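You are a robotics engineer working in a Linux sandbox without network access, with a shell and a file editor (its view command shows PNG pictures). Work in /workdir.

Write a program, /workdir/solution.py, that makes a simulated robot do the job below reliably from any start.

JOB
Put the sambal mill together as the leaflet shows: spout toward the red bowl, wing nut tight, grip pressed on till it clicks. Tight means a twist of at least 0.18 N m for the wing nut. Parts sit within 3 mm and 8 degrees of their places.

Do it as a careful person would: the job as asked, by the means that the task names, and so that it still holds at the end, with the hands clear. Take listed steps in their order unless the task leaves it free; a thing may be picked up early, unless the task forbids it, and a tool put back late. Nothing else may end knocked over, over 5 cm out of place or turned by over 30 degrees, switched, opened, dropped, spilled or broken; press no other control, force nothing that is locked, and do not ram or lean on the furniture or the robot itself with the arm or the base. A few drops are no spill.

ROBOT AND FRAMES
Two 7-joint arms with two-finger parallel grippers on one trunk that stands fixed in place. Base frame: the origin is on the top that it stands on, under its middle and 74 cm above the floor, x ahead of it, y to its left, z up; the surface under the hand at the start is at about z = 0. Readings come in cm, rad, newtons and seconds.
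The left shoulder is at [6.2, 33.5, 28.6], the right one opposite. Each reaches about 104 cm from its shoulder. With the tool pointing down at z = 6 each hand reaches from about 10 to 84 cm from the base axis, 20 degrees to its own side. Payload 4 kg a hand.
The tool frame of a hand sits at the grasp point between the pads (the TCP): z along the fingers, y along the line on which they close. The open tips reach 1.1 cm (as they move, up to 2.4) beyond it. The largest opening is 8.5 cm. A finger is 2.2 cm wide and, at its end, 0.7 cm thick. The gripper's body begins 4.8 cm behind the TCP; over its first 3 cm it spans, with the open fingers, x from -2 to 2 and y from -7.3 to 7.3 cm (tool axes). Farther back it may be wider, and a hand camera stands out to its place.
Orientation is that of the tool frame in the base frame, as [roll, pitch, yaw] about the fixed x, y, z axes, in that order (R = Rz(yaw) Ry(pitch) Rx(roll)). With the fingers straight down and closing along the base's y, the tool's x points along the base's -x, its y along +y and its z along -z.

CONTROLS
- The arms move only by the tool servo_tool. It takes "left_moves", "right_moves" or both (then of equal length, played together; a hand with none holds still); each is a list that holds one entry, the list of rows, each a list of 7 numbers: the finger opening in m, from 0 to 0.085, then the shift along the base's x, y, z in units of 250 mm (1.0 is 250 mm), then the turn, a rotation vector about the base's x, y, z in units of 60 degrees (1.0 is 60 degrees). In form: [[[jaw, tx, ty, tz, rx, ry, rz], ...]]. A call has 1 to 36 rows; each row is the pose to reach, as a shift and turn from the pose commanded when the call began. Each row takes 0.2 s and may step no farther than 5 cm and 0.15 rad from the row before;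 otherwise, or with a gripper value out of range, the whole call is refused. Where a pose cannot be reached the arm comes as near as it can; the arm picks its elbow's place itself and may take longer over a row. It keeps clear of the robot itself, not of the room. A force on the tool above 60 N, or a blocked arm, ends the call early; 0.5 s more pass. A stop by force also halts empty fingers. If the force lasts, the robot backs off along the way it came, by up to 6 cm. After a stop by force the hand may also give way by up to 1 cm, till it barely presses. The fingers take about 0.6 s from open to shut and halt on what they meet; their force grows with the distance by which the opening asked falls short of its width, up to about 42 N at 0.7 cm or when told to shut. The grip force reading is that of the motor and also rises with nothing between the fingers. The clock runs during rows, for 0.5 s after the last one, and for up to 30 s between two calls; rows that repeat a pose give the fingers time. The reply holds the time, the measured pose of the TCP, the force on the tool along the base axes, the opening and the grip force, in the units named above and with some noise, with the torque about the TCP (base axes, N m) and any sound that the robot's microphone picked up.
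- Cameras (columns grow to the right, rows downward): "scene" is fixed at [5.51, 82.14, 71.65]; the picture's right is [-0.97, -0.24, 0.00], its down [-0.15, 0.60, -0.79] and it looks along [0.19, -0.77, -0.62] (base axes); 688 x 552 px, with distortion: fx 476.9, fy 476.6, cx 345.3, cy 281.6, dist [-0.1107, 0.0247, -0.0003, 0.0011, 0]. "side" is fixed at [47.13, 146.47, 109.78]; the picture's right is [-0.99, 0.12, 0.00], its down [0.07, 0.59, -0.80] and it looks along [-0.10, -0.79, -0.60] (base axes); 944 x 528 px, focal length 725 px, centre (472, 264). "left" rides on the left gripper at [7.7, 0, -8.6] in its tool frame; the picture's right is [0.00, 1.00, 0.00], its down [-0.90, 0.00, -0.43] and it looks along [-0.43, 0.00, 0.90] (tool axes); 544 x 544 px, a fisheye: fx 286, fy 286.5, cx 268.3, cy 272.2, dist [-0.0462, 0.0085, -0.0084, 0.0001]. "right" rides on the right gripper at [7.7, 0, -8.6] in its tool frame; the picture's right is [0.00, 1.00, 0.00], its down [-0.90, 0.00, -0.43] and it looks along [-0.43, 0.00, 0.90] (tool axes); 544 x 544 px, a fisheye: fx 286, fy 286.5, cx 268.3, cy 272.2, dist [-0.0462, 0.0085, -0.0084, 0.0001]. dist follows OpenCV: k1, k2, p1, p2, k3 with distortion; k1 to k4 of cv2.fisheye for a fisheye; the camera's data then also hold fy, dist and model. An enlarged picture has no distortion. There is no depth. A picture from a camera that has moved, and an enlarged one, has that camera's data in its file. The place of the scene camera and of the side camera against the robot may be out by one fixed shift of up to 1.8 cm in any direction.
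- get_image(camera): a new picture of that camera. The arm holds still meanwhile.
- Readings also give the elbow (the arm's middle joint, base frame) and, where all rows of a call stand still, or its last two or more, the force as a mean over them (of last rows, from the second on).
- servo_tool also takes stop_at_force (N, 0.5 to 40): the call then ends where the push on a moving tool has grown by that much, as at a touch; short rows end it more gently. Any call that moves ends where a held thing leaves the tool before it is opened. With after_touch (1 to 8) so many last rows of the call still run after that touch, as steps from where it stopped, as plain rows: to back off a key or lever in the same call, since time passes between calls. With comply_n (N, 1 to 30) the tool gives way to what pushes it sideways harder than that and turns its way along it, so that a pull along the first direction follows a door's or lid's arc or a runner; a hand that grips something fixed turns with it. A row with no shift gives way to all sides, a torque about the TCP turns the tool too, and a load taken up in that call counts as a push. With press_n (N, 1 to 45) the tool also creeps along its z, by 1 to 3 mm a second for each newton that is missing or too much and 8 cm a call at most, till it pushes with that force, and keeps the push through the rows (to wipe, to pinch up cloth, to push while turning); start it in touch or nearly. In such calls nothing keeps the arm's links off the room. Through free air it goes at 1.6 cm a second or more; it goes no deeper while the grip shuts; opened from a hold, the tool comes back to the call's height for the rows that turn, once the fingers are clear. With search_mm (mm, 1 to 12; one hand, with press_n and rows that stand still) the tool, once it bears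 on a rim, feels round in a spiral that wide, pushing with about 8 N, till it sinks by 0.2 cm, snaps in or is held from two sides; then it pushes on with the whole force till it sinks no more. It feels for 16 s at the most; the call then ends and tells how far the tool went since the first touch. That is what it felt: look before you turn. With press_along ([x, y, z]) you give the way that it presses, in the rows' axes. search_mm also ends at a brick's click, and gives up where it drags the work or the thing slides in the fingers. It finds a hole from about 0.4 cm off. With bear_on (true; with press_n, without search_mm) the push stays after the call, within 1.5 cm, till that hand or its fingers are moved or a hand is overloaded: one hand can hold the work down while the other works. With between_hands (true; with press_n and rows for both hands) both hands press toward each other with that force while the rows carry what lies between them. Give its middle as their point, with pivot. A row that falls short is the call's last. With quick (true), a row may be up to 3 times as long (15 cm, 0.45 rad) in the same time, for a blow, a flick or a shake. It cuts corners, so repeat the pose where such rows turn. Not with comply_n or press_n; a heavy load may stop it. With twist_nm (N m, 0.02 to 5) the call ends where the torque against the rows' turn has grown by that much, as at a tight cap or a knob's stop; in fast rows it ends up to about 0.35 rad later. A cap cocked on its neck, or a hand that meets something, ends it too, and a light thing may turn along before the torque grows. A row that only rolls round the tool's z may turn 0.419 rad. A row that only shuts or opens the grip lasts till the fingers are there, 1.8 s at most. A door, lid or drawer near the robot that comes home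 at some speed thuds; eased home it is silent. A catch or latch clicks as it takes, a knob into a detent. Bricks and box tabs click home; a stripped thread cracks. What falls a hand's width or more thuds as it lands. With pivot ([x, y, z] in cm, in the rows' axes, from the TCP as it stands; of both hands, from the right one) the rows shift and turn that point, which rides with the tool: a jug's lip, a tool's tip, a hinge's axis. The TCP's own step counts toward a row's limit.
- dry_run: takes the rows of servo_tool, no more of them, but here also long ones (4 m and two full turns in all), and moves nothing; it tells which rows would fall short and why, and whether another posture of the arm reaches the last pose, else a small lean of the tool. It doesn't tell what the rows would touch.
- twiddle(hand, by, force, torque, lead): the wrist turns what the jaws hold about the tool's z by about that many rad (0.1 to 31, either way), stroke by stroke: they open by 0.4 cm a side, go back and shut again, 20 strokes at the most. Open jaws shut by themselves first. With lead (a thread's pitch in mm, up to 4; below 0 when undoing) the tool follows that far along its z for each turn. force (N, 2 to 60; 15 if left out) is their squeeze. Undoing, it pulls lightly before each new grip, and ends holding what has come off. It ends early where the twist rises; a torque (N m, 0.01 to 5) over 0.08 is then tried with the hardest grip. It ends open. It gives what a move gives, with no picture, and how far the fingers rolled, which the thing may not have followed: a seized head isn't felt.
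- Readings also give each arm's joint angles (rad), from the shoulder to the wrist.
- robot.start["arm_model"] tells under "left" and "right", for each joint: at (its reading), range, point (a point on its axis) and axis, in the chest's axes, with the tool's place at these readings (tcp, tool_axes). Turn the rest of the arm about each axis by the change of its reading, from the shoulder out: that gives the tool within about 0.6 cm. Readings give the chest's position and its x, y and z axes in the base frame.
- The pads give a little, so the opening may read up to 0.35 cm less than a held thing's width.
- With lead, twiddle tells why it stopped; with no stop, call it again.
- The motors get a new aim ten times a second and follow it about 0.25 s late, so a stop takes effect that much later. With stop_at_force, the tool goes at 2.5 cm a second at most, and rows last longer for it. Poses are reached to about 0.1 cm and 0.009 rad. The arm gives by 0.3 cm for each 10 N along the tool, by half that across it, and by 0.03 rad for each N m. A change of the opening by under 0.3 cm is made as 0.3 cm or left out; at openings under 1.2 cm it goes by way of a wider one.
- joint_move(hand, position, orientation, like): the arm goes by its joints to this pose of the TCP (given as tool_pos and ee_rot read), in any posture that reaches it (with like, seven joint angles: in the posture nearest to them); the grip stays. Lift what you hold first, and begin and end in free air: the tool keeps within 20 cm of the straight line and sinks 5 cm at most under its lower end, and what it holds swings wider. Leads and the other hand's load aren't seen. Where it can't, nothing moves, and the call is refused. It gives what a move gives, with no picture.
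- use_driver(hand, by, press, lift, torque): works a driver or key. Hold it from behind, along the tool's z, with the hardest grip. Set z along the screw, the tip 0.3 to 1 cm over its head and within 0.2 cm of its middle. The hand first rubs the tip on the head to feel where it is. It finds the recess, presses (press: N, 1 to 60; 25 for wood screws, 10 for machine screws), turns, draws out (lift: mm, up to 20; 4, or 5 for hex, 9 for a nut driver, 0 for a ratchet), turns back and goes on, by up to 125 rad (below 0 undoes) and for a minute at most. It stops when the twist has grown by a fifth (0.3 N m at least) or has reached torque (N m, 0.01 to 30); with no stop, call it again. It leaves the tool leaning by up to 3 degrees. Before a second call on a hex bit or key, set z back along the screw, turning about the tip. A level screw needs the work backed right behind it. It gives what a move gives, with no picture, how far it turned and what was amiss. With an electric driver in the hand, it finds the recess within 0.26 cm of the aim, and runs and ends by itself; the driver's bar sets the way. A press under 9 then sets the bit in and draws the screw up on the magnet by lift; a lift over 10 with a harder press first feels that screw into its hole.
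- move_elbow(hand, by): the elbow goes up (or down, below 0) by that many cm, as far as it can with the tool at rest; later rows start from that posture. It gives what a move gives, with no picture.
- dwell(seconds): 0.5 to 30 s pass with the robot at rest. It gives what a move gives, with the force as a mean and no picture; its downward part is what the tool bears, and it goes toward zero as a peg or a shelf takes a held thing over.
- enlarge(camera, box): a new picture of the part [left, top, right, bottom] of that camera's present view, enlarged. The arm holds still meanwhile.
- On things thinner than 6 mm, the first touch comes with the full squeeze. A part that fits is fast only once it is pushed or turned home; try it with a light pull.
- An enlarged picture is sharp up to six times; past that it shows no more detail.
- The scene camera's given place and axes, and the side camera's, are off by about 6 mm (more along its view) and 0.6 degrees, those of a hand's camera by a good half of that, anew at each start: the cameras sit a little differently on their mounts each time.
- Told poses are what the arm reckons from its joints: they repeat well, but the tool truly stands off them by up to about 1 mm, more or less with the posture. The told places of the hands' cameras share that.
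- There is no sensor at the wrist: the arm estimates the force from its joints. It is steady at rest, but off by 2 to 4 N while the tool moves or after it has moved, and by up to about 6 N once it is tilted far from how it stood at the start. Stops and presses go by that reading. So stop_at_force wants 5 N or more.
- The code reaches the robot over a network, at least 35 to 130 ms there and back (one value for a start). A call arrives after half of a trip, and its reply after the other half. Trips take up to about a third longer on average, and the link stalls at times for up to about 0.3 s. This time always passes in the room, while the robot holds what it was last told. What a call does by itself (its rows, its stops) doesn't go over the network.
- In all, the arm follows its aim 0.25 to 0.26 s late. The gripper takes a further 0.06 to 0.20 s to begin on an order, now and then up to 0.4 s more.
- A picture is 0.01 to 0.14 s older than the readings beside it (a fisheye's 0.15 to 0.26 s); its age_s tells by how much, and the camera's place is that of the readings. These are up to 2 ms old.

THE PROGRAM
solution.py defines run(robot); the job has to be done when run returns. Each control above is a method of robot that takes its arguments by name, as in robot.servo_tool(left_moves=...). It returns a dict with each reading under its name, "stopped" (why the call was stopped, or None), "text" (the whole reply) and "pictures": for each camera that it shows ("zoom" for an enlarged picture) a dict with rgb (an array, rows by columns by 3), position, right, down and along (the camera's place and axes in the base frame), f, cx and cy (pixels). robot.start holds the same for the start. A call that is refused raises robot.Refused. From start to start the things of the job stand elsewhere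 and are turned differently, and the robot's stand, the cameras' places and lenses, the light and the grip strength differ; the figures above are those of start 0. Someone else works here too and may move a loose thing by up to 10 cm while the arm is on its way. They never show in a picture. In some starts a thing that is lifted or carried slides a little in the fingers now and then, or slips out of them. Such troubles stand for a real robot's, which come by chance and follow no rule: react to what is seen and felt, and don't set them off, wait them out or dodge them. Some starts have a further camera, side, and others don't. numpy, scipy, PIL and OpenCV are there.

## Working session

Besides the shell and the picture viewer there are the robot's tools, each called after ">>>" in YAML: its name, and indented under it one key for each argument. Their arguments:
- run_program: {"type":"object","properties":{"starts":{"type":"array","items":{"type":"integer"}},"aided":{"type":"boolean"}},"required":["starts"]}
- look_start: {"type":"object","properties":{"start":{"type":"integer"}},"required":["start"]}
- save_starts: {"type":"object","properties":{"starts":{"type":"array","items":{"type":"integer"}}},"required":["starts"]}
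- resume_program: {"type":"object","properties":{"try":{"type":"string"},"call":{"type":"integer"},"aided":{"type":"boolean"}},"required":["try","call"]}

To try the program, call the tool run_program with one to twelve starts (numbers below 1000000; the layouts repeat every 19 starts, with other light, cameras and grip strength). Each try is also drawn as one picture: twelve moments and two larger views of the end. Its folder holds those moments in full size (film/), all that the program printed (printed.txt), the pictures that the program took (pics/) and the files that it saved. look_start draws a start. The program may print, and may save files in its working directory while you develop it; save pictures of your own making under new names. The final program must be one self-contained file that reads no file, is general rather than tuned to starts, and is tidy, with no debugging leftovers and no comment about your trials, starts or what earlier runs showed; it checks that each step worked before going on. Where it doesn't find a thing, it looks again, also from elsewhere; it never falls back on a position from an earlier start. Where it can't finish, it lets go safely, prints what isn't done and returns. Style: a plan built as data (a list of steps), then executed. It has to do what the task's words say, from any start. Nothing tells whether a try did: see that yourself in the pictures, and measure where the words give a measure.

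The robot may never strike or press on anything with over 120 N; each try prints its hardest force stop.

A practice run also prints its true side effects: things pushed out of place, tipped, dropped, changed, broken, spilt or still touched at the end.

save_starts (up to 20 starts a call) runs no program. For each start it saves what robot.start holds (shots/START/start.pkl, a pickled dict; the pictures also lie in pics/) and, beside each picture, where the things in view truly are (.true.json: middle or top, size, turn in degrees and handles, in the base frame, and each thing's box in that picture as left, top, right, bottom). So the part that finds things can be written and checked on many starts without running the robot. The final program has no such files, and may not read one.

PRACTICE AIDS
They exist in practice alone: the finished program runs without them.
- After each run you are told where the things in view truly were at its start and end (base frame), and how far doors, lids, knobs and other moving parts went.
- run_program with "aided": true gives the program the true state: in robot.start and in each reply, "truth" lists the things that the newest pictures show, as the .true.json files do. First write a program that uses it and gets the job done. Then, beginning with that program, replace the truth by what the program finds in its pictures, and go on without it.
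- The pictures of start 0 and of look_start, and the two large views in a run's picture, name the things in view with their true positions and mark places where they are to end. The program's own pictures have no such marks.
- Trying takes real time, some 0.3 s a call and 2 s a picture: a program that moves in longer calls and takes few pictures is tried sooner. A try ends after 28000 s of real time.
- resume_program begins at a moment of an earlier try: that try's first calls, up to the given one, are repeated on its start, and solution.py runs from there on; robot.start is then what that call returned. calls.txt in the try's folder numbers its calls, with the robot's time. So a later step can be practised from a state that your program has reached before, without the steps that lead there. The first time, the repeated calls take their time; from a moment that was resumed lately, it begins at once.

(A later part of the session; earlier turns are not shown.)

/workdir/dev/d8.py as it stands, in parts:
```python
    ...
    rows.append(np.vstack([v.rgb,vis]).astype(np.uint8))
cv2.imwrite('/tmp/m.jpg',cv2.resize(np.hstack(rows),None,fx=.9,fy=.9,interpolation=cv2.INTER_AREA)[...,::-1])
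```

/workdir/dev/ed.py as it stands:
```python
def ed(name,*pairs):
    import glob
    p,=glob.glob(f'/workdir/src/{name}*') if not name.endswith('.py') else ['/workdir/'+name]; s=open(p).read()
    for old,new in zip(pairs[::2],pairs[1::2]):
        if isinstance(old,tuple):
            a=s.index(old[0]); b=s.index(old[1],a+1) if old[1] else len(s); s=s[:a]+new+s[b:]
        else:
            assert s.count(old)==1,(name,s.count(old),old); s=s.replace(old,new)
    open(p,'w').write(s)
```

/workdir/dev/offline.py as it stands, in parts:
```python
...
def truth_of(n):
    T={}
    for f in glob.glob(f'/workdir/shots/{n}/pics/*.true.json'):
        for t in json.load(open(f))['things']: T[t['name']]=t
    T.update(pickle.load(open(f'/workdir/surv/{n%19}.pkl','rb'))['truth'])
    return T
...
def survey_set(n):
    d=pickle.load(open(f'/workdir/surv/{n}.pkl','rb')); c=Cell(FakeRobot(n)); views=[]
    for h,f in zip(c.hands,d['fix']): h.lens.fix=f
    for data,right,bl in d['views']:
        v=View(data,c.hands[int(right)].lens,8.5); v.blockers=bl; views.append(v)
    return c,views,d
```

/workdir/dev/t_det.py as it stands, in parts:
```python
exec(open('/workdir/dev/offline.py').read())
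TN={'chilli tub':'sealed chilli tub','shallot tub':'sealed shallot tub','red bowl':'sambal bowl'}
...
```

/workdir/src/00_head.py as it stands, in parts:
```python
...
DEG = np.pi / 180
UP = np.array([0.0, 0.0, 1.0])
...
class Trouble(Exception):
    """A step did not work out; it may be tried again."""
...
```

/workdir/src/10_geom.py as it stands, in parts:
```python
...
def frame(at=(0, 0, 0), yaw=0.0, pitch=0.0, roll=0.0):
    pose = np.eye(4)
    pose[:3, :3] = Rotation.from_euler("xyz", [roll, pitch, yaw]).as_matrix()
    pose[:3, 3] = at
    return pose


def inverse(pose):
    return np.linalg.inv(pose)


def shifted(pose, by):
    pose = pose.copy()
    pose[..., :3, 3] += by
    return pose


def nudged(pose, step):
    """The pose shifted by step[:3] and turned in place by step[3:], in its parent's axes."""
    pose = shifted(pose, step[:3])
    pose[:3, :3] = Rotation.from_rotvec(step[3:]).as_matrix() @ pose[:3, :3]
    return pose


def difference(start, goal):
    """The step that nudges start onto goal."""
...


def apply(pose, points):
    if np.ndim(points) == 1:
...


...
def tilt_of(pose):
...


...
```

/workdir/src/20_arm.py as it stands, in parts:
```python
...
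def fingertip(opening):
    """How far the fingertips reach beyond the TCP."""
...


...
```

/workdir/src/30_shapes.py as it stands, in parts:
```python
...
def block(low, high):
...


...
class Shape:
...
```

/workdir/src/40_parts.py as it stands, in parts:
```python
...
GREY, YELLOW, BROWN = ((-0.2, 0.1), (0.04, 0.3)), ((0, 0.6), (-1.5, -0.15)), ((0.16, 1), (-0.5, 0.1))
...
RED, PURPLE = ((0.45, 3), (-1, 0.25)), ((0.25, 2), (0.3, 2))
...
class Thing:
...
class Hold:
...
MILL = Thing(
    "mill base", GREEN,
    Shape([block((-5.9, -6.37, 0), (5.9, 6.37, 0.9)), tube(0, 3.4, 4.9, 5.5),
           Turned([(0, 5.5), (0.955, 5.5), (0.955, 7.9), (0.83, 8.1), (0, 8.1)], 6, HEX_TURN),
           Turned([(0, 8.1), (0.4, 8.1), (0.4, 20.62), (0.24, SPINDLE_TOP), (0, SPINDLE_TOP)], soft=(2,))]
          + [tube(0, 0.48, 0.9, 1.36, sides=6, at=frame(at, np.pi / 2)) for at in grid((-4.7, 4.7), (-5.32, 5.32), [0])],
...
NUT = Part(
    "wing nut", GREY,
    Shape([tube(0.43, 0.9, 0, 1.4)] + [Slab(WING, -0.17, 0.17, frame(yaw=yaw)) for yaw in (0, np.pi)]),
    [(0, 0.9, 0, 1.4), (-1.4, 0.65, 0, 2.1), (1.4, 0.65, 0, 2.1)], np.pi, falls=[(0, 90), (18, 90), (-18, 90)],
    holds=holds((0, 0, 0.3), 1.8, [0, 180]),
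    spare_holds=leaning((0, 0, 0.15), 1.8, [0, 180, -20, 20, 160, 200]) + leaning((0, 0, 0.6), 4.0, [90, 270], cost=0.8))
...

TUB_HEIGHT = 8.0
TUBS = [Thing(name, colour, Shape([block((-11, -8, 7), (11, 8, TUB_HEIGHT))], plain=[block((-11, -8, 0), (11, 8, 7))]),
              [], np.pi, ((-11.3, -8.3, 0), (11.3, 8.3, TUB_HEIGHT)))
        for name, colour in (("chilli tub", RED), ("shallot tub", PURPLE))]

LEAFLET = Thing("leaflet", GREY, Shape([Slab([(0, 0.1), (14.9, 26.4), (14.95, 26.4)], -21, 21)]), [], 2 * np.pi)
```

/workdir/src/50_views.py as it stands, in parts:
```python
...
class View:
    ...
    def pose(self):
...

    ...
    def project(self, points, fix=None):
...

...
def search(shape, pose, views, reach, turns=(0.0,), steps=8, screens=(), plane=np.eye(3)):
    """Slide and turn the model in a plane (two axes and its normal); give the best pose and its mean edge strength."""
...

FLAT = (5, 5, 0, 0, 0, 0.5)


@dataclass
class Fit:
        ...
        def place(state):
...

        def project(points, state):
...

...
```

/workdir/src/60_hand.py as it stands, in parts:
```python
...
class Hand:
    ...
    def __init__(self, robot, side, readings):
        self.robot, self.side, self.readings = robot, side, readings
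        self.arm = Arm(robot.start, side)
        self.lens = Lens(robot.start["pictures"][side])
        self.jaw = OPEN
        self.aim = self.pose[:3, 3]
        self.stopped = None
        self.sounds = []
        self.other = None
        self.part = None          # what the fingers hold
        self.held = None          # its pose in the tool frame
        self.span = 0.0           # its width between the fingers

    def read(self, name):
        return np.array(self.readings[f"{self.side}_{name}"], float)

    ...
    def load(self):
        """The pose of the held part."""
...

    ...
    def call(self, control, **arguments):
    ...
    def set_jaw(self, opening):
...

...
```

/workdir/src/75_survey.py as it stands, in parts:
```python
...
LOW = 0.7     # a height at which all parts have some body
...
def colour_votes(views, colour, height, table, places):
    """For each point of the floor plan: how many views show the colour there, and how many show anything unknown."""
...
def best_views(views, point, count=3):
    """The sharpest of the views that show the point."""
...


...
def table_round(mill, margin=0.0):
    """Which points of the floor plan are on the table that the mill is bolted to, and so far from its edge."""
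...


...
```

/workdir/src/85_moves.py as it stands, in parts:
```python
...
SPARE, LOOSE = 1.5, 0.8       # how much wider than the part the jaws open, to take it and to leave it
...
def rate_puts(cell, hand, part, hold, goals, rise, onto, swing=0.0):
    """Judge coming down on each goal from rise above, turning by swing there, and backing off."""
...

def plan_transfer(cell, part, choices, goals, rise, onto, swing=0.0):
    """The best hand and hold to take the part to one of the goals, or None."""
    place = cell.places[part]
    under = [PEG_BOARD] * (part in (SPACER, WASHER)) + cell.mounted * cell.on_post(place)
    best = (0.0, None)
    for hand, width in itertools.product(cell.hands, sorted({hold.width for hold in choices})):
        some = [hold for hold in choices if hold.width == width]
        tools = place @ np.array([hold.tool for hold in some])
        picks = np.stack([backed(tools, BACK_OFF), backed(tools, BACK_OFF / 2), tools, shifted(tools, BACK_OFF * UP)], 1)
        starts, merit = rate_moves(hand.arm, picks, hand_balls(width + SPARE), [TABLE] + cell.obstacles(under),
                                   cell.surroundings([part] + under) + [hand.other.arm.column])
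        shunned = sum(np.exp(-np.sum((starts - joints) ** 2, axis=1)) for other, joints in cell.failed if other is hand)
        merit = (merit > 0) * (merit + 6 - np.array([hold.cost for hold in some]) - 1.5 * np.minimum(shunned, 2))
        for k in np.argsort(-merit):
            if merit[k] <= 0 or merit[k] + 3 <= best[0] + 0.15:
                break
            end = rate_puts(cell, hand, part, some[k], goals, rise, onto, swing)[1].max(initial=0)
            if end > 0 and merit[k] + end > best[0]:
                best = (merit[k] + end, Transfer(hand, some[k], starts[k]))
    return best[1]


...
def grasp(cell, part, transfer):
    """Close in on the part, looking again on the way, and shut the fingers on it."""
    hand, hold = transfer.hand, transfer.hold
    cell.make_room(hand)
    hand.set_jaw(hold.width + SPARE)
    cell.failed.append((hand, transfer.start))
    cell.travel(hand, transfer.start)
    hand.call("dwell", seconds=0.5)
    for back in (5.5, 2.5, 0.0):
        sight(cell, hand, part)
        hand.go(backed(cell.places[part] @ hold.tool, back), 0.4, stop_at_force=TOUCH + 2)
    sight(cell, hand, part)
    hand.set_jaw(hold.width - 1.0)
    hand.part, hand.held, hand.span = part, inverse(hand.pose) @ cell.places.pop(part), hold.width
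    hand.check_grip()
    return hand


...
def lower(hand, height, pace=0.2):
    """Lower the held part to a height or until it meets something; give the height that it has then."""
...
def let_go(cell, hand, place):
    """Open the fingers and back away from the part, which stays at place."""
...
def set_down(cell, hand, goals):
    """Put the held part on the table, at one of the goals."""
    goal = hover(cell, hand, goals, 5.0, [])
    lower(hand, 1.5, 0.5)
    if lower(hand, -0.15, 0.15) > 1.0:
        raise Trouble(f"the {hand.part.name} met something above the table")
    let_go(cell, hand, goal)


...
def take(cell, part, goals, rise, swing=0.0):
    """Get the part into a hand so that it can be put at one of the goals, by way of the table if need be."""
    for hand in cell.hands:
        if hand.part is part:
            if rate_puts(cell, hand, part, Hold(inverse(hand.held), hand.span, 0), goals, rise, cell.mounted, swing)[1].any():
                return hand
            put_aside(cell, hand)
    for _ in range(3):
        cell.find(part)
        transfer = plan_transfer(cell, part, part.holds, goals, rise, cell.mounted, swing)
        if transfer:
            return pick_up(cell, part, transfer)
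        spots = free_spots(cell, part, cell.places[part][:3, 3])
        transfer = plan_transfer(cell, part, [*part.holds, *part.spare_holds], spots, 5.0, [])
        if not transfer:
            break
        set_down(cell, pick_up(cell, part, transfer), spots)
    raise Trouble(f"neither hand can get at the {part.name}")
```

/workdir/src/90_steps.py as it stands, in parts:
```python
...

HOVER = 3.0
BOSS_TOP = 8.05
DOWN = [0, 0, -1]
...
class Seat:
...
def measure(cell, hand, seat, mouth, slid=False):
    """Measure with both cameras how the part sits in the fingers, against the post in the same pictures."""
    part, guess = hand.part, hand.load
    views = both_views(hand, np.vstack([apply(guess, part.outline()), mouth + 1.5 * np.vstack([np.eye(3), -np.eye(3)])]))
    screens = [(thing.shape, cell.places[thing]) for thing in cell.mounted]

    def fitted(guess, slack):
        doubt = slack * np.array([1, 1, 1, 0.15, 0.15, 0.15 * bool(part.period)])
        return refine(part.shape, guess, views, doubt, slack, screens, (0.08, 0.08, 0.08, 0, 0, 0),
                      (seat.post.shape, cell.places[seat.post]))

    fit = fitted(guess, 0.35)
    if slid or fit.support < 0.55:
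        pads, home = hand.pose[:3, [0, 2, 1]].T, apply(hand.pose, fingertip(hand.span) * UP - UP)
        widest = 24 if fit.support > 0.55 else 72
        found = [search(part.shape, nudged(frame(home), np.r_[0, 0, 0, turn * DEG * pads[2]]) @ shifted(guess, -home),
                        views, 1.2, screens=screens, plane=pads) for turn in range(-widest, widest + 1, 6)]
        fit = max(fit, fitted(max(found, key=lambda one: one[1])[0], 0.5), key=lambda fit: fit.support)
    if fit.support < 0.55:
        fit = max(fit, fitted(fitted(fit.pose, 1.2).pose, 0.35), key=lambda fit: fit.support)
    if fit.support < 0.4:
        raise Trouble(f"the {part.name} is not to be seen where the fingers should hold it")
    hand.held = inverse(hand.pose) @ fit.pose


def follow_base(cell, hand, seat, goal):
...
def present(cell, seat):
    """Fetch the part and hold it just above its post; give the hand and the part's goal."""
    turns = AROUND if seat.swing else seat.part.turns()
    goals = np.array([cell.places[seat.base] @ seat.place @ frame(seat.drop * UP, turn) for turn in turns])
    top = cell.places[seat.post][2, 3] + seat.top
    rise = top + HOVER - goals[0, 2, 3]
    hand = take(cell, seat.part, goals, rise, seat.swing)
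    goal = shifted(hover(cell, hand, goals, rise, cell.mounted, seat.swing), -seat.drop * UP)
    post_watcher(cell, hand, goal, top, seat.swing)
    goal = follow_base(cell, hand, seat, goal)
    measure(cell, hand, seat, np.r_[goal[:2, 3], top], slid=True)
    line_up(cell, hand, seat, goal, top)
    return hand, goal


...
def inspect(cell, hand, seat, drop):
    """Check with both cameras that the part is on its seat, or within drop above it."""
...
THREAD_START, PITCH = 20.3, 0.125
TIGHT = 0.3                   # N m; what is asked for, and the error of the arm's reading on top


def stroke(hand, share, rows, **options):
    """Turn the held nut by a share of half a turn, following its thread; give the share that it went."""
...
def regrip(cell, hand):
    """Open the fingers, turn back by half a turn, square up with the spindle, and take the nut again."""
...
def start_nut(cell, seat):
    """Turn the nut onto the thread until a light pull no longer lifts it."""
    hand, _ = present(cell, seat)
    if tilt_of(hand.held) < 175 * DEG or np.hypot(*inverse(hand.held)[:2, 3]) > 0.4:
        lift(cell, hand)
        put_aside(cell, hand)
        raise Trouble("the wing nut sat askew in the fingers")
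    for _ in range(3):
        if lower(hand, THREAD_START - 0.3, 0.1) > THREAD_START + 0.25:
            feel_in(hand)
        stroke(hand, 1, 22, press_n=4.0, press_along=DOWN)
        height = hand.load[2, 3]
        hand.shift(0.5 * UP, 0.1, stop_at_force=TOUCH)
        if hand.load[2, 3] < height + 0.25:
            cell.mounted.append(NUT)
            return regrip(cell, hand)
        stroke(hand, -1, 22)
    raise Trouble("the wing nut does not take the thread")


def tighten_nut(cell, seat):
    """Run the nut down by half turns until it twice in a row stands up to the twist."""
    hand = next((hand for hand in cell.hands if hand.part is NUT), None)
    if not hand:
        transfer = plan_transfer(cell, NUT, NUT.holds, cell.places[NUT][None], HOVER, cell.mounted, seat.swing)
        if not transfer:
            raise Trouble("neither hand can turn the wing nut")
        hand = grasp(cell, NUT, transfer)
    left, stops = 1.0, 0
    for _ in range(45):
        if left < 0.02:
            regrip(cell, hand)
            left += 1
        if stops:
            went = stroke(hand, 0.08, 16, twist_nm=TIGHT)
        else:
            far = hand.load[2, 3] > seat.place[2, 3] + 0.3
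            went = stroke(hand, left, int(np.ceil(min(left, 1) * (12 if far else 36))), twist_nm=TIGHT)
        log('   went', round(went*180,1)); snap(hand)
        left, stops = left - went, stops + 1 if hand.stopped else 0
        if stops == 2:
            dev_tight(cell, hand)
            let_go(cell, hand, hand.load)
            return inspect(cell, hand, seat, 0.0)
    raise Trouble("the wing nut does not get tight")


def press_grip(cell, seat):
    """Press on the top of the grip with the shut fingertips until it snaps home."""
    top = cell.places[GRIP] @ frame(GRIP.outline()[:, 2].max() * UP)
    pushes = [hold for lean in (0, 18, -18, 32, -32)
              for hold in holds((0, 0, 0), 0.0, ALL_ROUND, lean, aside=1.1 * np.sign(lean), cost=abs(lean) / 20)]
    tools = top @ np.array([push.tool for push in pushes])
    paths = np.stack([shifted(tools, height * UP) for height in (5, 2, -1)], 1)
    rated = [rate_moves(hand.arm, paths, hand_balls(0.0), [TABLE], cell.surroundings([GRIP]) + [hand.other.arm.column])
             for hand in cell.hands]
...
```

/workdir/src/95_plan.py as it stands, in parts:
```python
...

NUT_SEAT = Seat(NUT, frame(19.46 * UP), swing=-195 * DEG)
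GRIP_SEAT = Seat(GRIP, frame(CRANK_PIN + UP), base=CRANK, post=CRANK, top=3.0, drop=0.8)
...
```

```bash
cd /workdir; cat > /tmp/e.py <<'EOF'
exec(open('/workdir/dev/ed.py').read())
ed('90', ('    fit = fitted(guess, 0.35)\n    if slid','    hand.held = inverse(hand.pose) @ fit.pose'),
'''    fit = fitted(guess, 0.35)
    if slid or fit.support < SURE:
        pads, home = hand.pose[:3, [0, 2, 1]].T, apply(hand.pose, fingertip(hand.span) * UP - UP)
        widest, reach, steps, tried = (24, 1.2, 8, 1) if fit.support > SURE else (72, 2.6, 13, 3)
        found = [search(part.shape, nudged(frame(home), np.r_[0, 0, 0, turn * DEG * pads[2]]) @ shifted(guess, -home),
                        views, reach, steps=steps, screens=screens, plane=pads) for turn in range(-widest, widest + 1, 6)]
        fits = [fitted(pose, 0.5) for pose, _ in sorted(found, key=lambda one: one[1])[-tried:]]
        fit = max(fit, *fits, key=lambda fit: fit.support)
    if fit.support < SURE:
        fit = max(fit, fitted(fitted(fit.pose, 1.2).pose, 0.35), key=lambda fit: fit.support)
    if fit.support < SURE:
        hand.doubtful = True
        raise Trouble(f"the {part.name} is not to be seen where the fingers should hold it")
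''',
'''    measure(cell, hand, seat, np.r_[goal[:2, 3], top], slid=True)
''','''    as_taken = hand.load
    measure(cell, hand, seat, np.r_[goal[:2, 3], top], slid=True)
    if np.any(np.abs(difference(as_taken, hand.load)) > (0.5,) * 3 + (0.1,) * 3):
        if not can_put(cell, hand, shifted(goal, seat.drop * UP)[None], rise, seat.swing):
            hand.doubtful = True
            raise Trouble(f"the {seat.part.name} has slid too far in the fingers")
''',
('    if tilt_of(hand.held) < 175','    for _ in range(3):\n        if lower(hand, THREAD'),
'''    if tilt_of(hand.held) < 175 * DEG or np.hypot(*inverse(hand.held)[:2, 3]) > 0.4:
        hand.doubtful = True
        raise Trouble("the wing nut sits askew in the fingers")
''',
"TIGHT = 0.3                   # N m; what is asked for, and the error of the arm's reading on top\n",
"TIGHT = 0.18                  # N m\nSNUG = 0.3                    # the rise in the arm's reading that is clear of its error\n",
('def tighten_nut','def press_grip'),
'''def twist(hand):
    """The mean torque about the vertical, with the arm at rest."""
    return np.mean([hand.call("dwell", seconds=0.5)[f"{hand.side}_moment"][2] for _ in range(6)])


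def tighten_nut(cell, seat):
    """Run the nut down by half turns until it is snug, turn it a little further, and measure the twist that it bears."""
    hand = next((hand for hand in cell.hands if hand.part is NUT), None)
    if not hand:
        transfer = plan_transfer(cell, NUT, NUT.holds, cell.places[NUT][None], HOVER, cell.mounted, seat.swing)
        if not transfer:
            raise Trouble("neither hand can turn the wing nut")
        hand = grasp(cell, NUT, transfer)
    left, stops = 1.0, 0
    for _ in range(45):
        if left < 0.02:
            regrip(cell, hand)
            left += 1
        if stops:
            went = stroke(hand, 0.08, 16, twist_nm=SNUG)
        else:
            far = hand.load[2, 3] > seat.place[2, 3] + 0.3
            went = stroke(hand, left, int(np.ceil(min(left, 1) * (12 if far else 36))), twist_nm=SNUG)
        left, stops = left - went, stops + 1 if hand.stopped else 0
        if stops == 2:
            break
    else:
        raise Trouble("the wing nut does not get tight")
    stroke(hand, 0.11, 12)
    borne = twist(hand)
    hand.set_jaw(hand.span + SPARE)
    borne -= twist(hand)
    let_go(cell, hand, hand.load)
    print(f"The wing nut bore a twist of {borne:.2f} N m.")
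    inspect(cell, hand, seat, 0.0)
    if borne < TIGHT:
        raise Trouble("the wing nut is not tight yet")


''',
"NUT_X" if False else "HOVER = 3.0\n","HOVER = 3.0\n")
ed('95','swing=-195 * DEG','swing=-205 * DEG')
ed('50','FLAT = (5, 5, 0, 0, 0, 0.5)\n','FLAT = (5, 5, 0, 0, 0, 0.5)\nSURE = 0.55               # the support from which a fit is believed\n')
ed('60','''        self.span = 0.0           # its width between the fingers
''','''        self.span = 0.0           # its width between the fingers
        self.doubtful = False     # whether it has to be put down and taken afresh
''')
ed('85','''    hand.part, hand.held, hand.span = part, inverse(hand.pose) @ cell.places.pop(part), hold.width
''','''    hand.part, hand.held, hand.span, hand.doubtful = part, inverse(hand.pose) @ cell.places.pop(part), hold.width, False
''',
'''def plan_transfer(''','''def can_put(cell, hand, goals, rise, swing):
    """Whether the held part can be put on the mill at one of the goals."""
    hold = Hold(inverse(hand.held), hand.span, 0)
    return rate_puts(cell, hand, hand.part, hold, goals, rise, cell.mounted, swing)[1].any()


def plan_transfer(''',
'''            if rate_puts(cell, hand, part, Hold(inverse(hand.held), hand.span, 0), goals, rise, cell.mounted, swing)[1].any():
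''','''            if not hand.doubtful and can_put(cell, hand, goals, rise, swing):
''',
'''    lower(hand, 1.5, 0.5)
    if lower(hand, -0.15, 0.15) > 1.0:
''','''    lower(hand, 2.5, 0.5)
    if lower(hand, -0.15, 0.15) > 2.4:
''')
ed('40',('TUB_HEIGHT = 8.0','LEAFLET = '),'''TUB_HEIGHT = 8.0
TUBS = [Thing(name, colour, Shape([block((-9.8, -6.8, 7), (9.8, 6.8, TUB_HEIGHT))], plain=[block((-9.5, -6.5, 0), (9.5, 6.5, 7))]),
              [], np.pi, ((-10.3, -7.3, 0), (10.3, 7.3, TUB_HEIGHT)))
        for name, colour in (("chilli tub", RED), ("shallot tub", PURPLE))]

''')
EOF
python /tmp/e.py
cat > dev/d9.py <<'EOF'
exec(open('/workdir/dev/offline.py').read())
ims=[]
for n in map(int,sys.argv[1:]):
    c,views,d=survey_set(n); T=truth_of(n); mill=d['mill']; table=table_round(mill,1)
    hits,seen=colour_votes(views,GREY,LOW,table,{MILL:mill,LEAFLET:d['leaflet']})
    im=np.stack([255*hits/np.maximum(seen,1)]*2+[np.where(seen==0,120,255*hits/np.maximum(seen,1))],-1).astype(np.uint8)*table[...,None]
    im=cv2.resize(im,None,fx=2,fy=2,interpolation=cv2.INTER_NEAREST)
    for k,t in T.items():
        x,y=t['centre'][:2]; cv2.putText(im,k.split()[-1][:3],(int((y+80)*4)+14,int((x+45)*4)),0,.4,(0,255,0))
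    ims.append(im[30:480,40:660])
cv2.imwrite('/tmp/m.jpg',np.vstack([np.hstack(ims[k:k+2]) for k in range(0,len(ims),2)]))
EOF
python dev/d9.py 0 4 11 15
```

```text
(no output)
```

View /tmp/m.jpg

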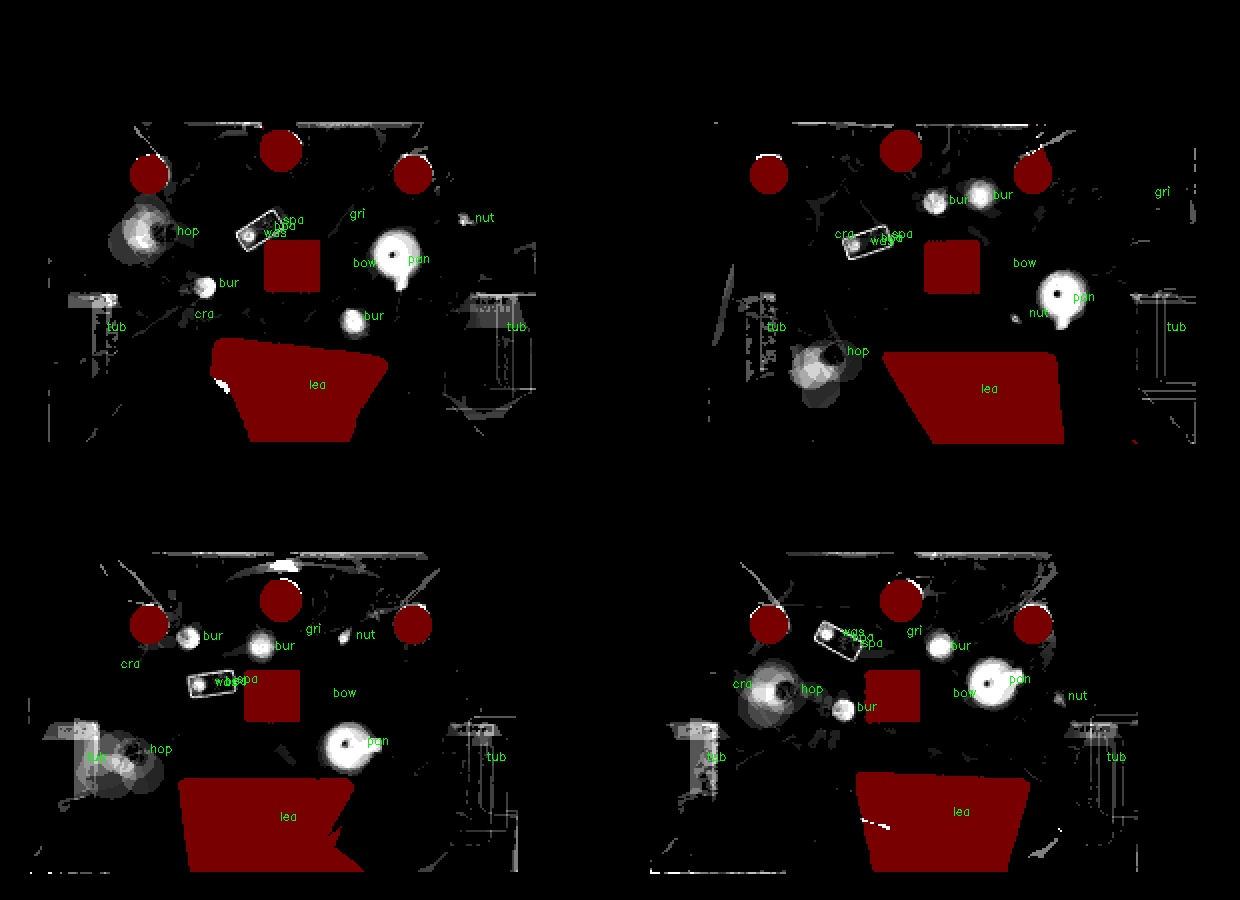

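```bash
cd /workdir; cat > dev/d10.py <<'EOF'
exec(open('/workdir/dev/offline.py').read())
rows=[]
for n in map(int,sys.argv[1:]):
    c,views,d=survey_set(n); T=truth_of(n); p=np.array(T['wing nut']['centre']); ims=[]
    for v in (best_views(views,p,3)*3)[:3]:
        u=v.project(p); ims.append(cv2.resize(cv2.getRectSubPix(v.rgb,(50,50),tuple(map(float,u))),(150,150),interpolation=cv2.INTER_CUBIC))
    rows.append(np.hstack(ims) if ims else np.zeros((150,450,3)))
    S={}
    for f in glob.glob(f'/workdir/shots/{n}/pics/*.true.json'):
        for t in json.load(open(f))['things']: S[t['name']]=t
    mv=[k for k in S if k in d['truth'] and np.linalg.norm(np.subtract(S[k]['centre'],d['truth'][k]['centre']))>.3]
    if mv: print(n,'moved',mv)
cv2.imwrite('/tmp/m.jpg',np.clip(np.vstack([np.hstack(rows[k:k+3]) for k in range(0,len(rows),3)]),0,255).astype(np.uint8)[...,::-1])
EOF
python dev/d10.py 0 1 2 3 4 5 6 7 8 9 10 11 12 15 16
```

```text
(no output)
```

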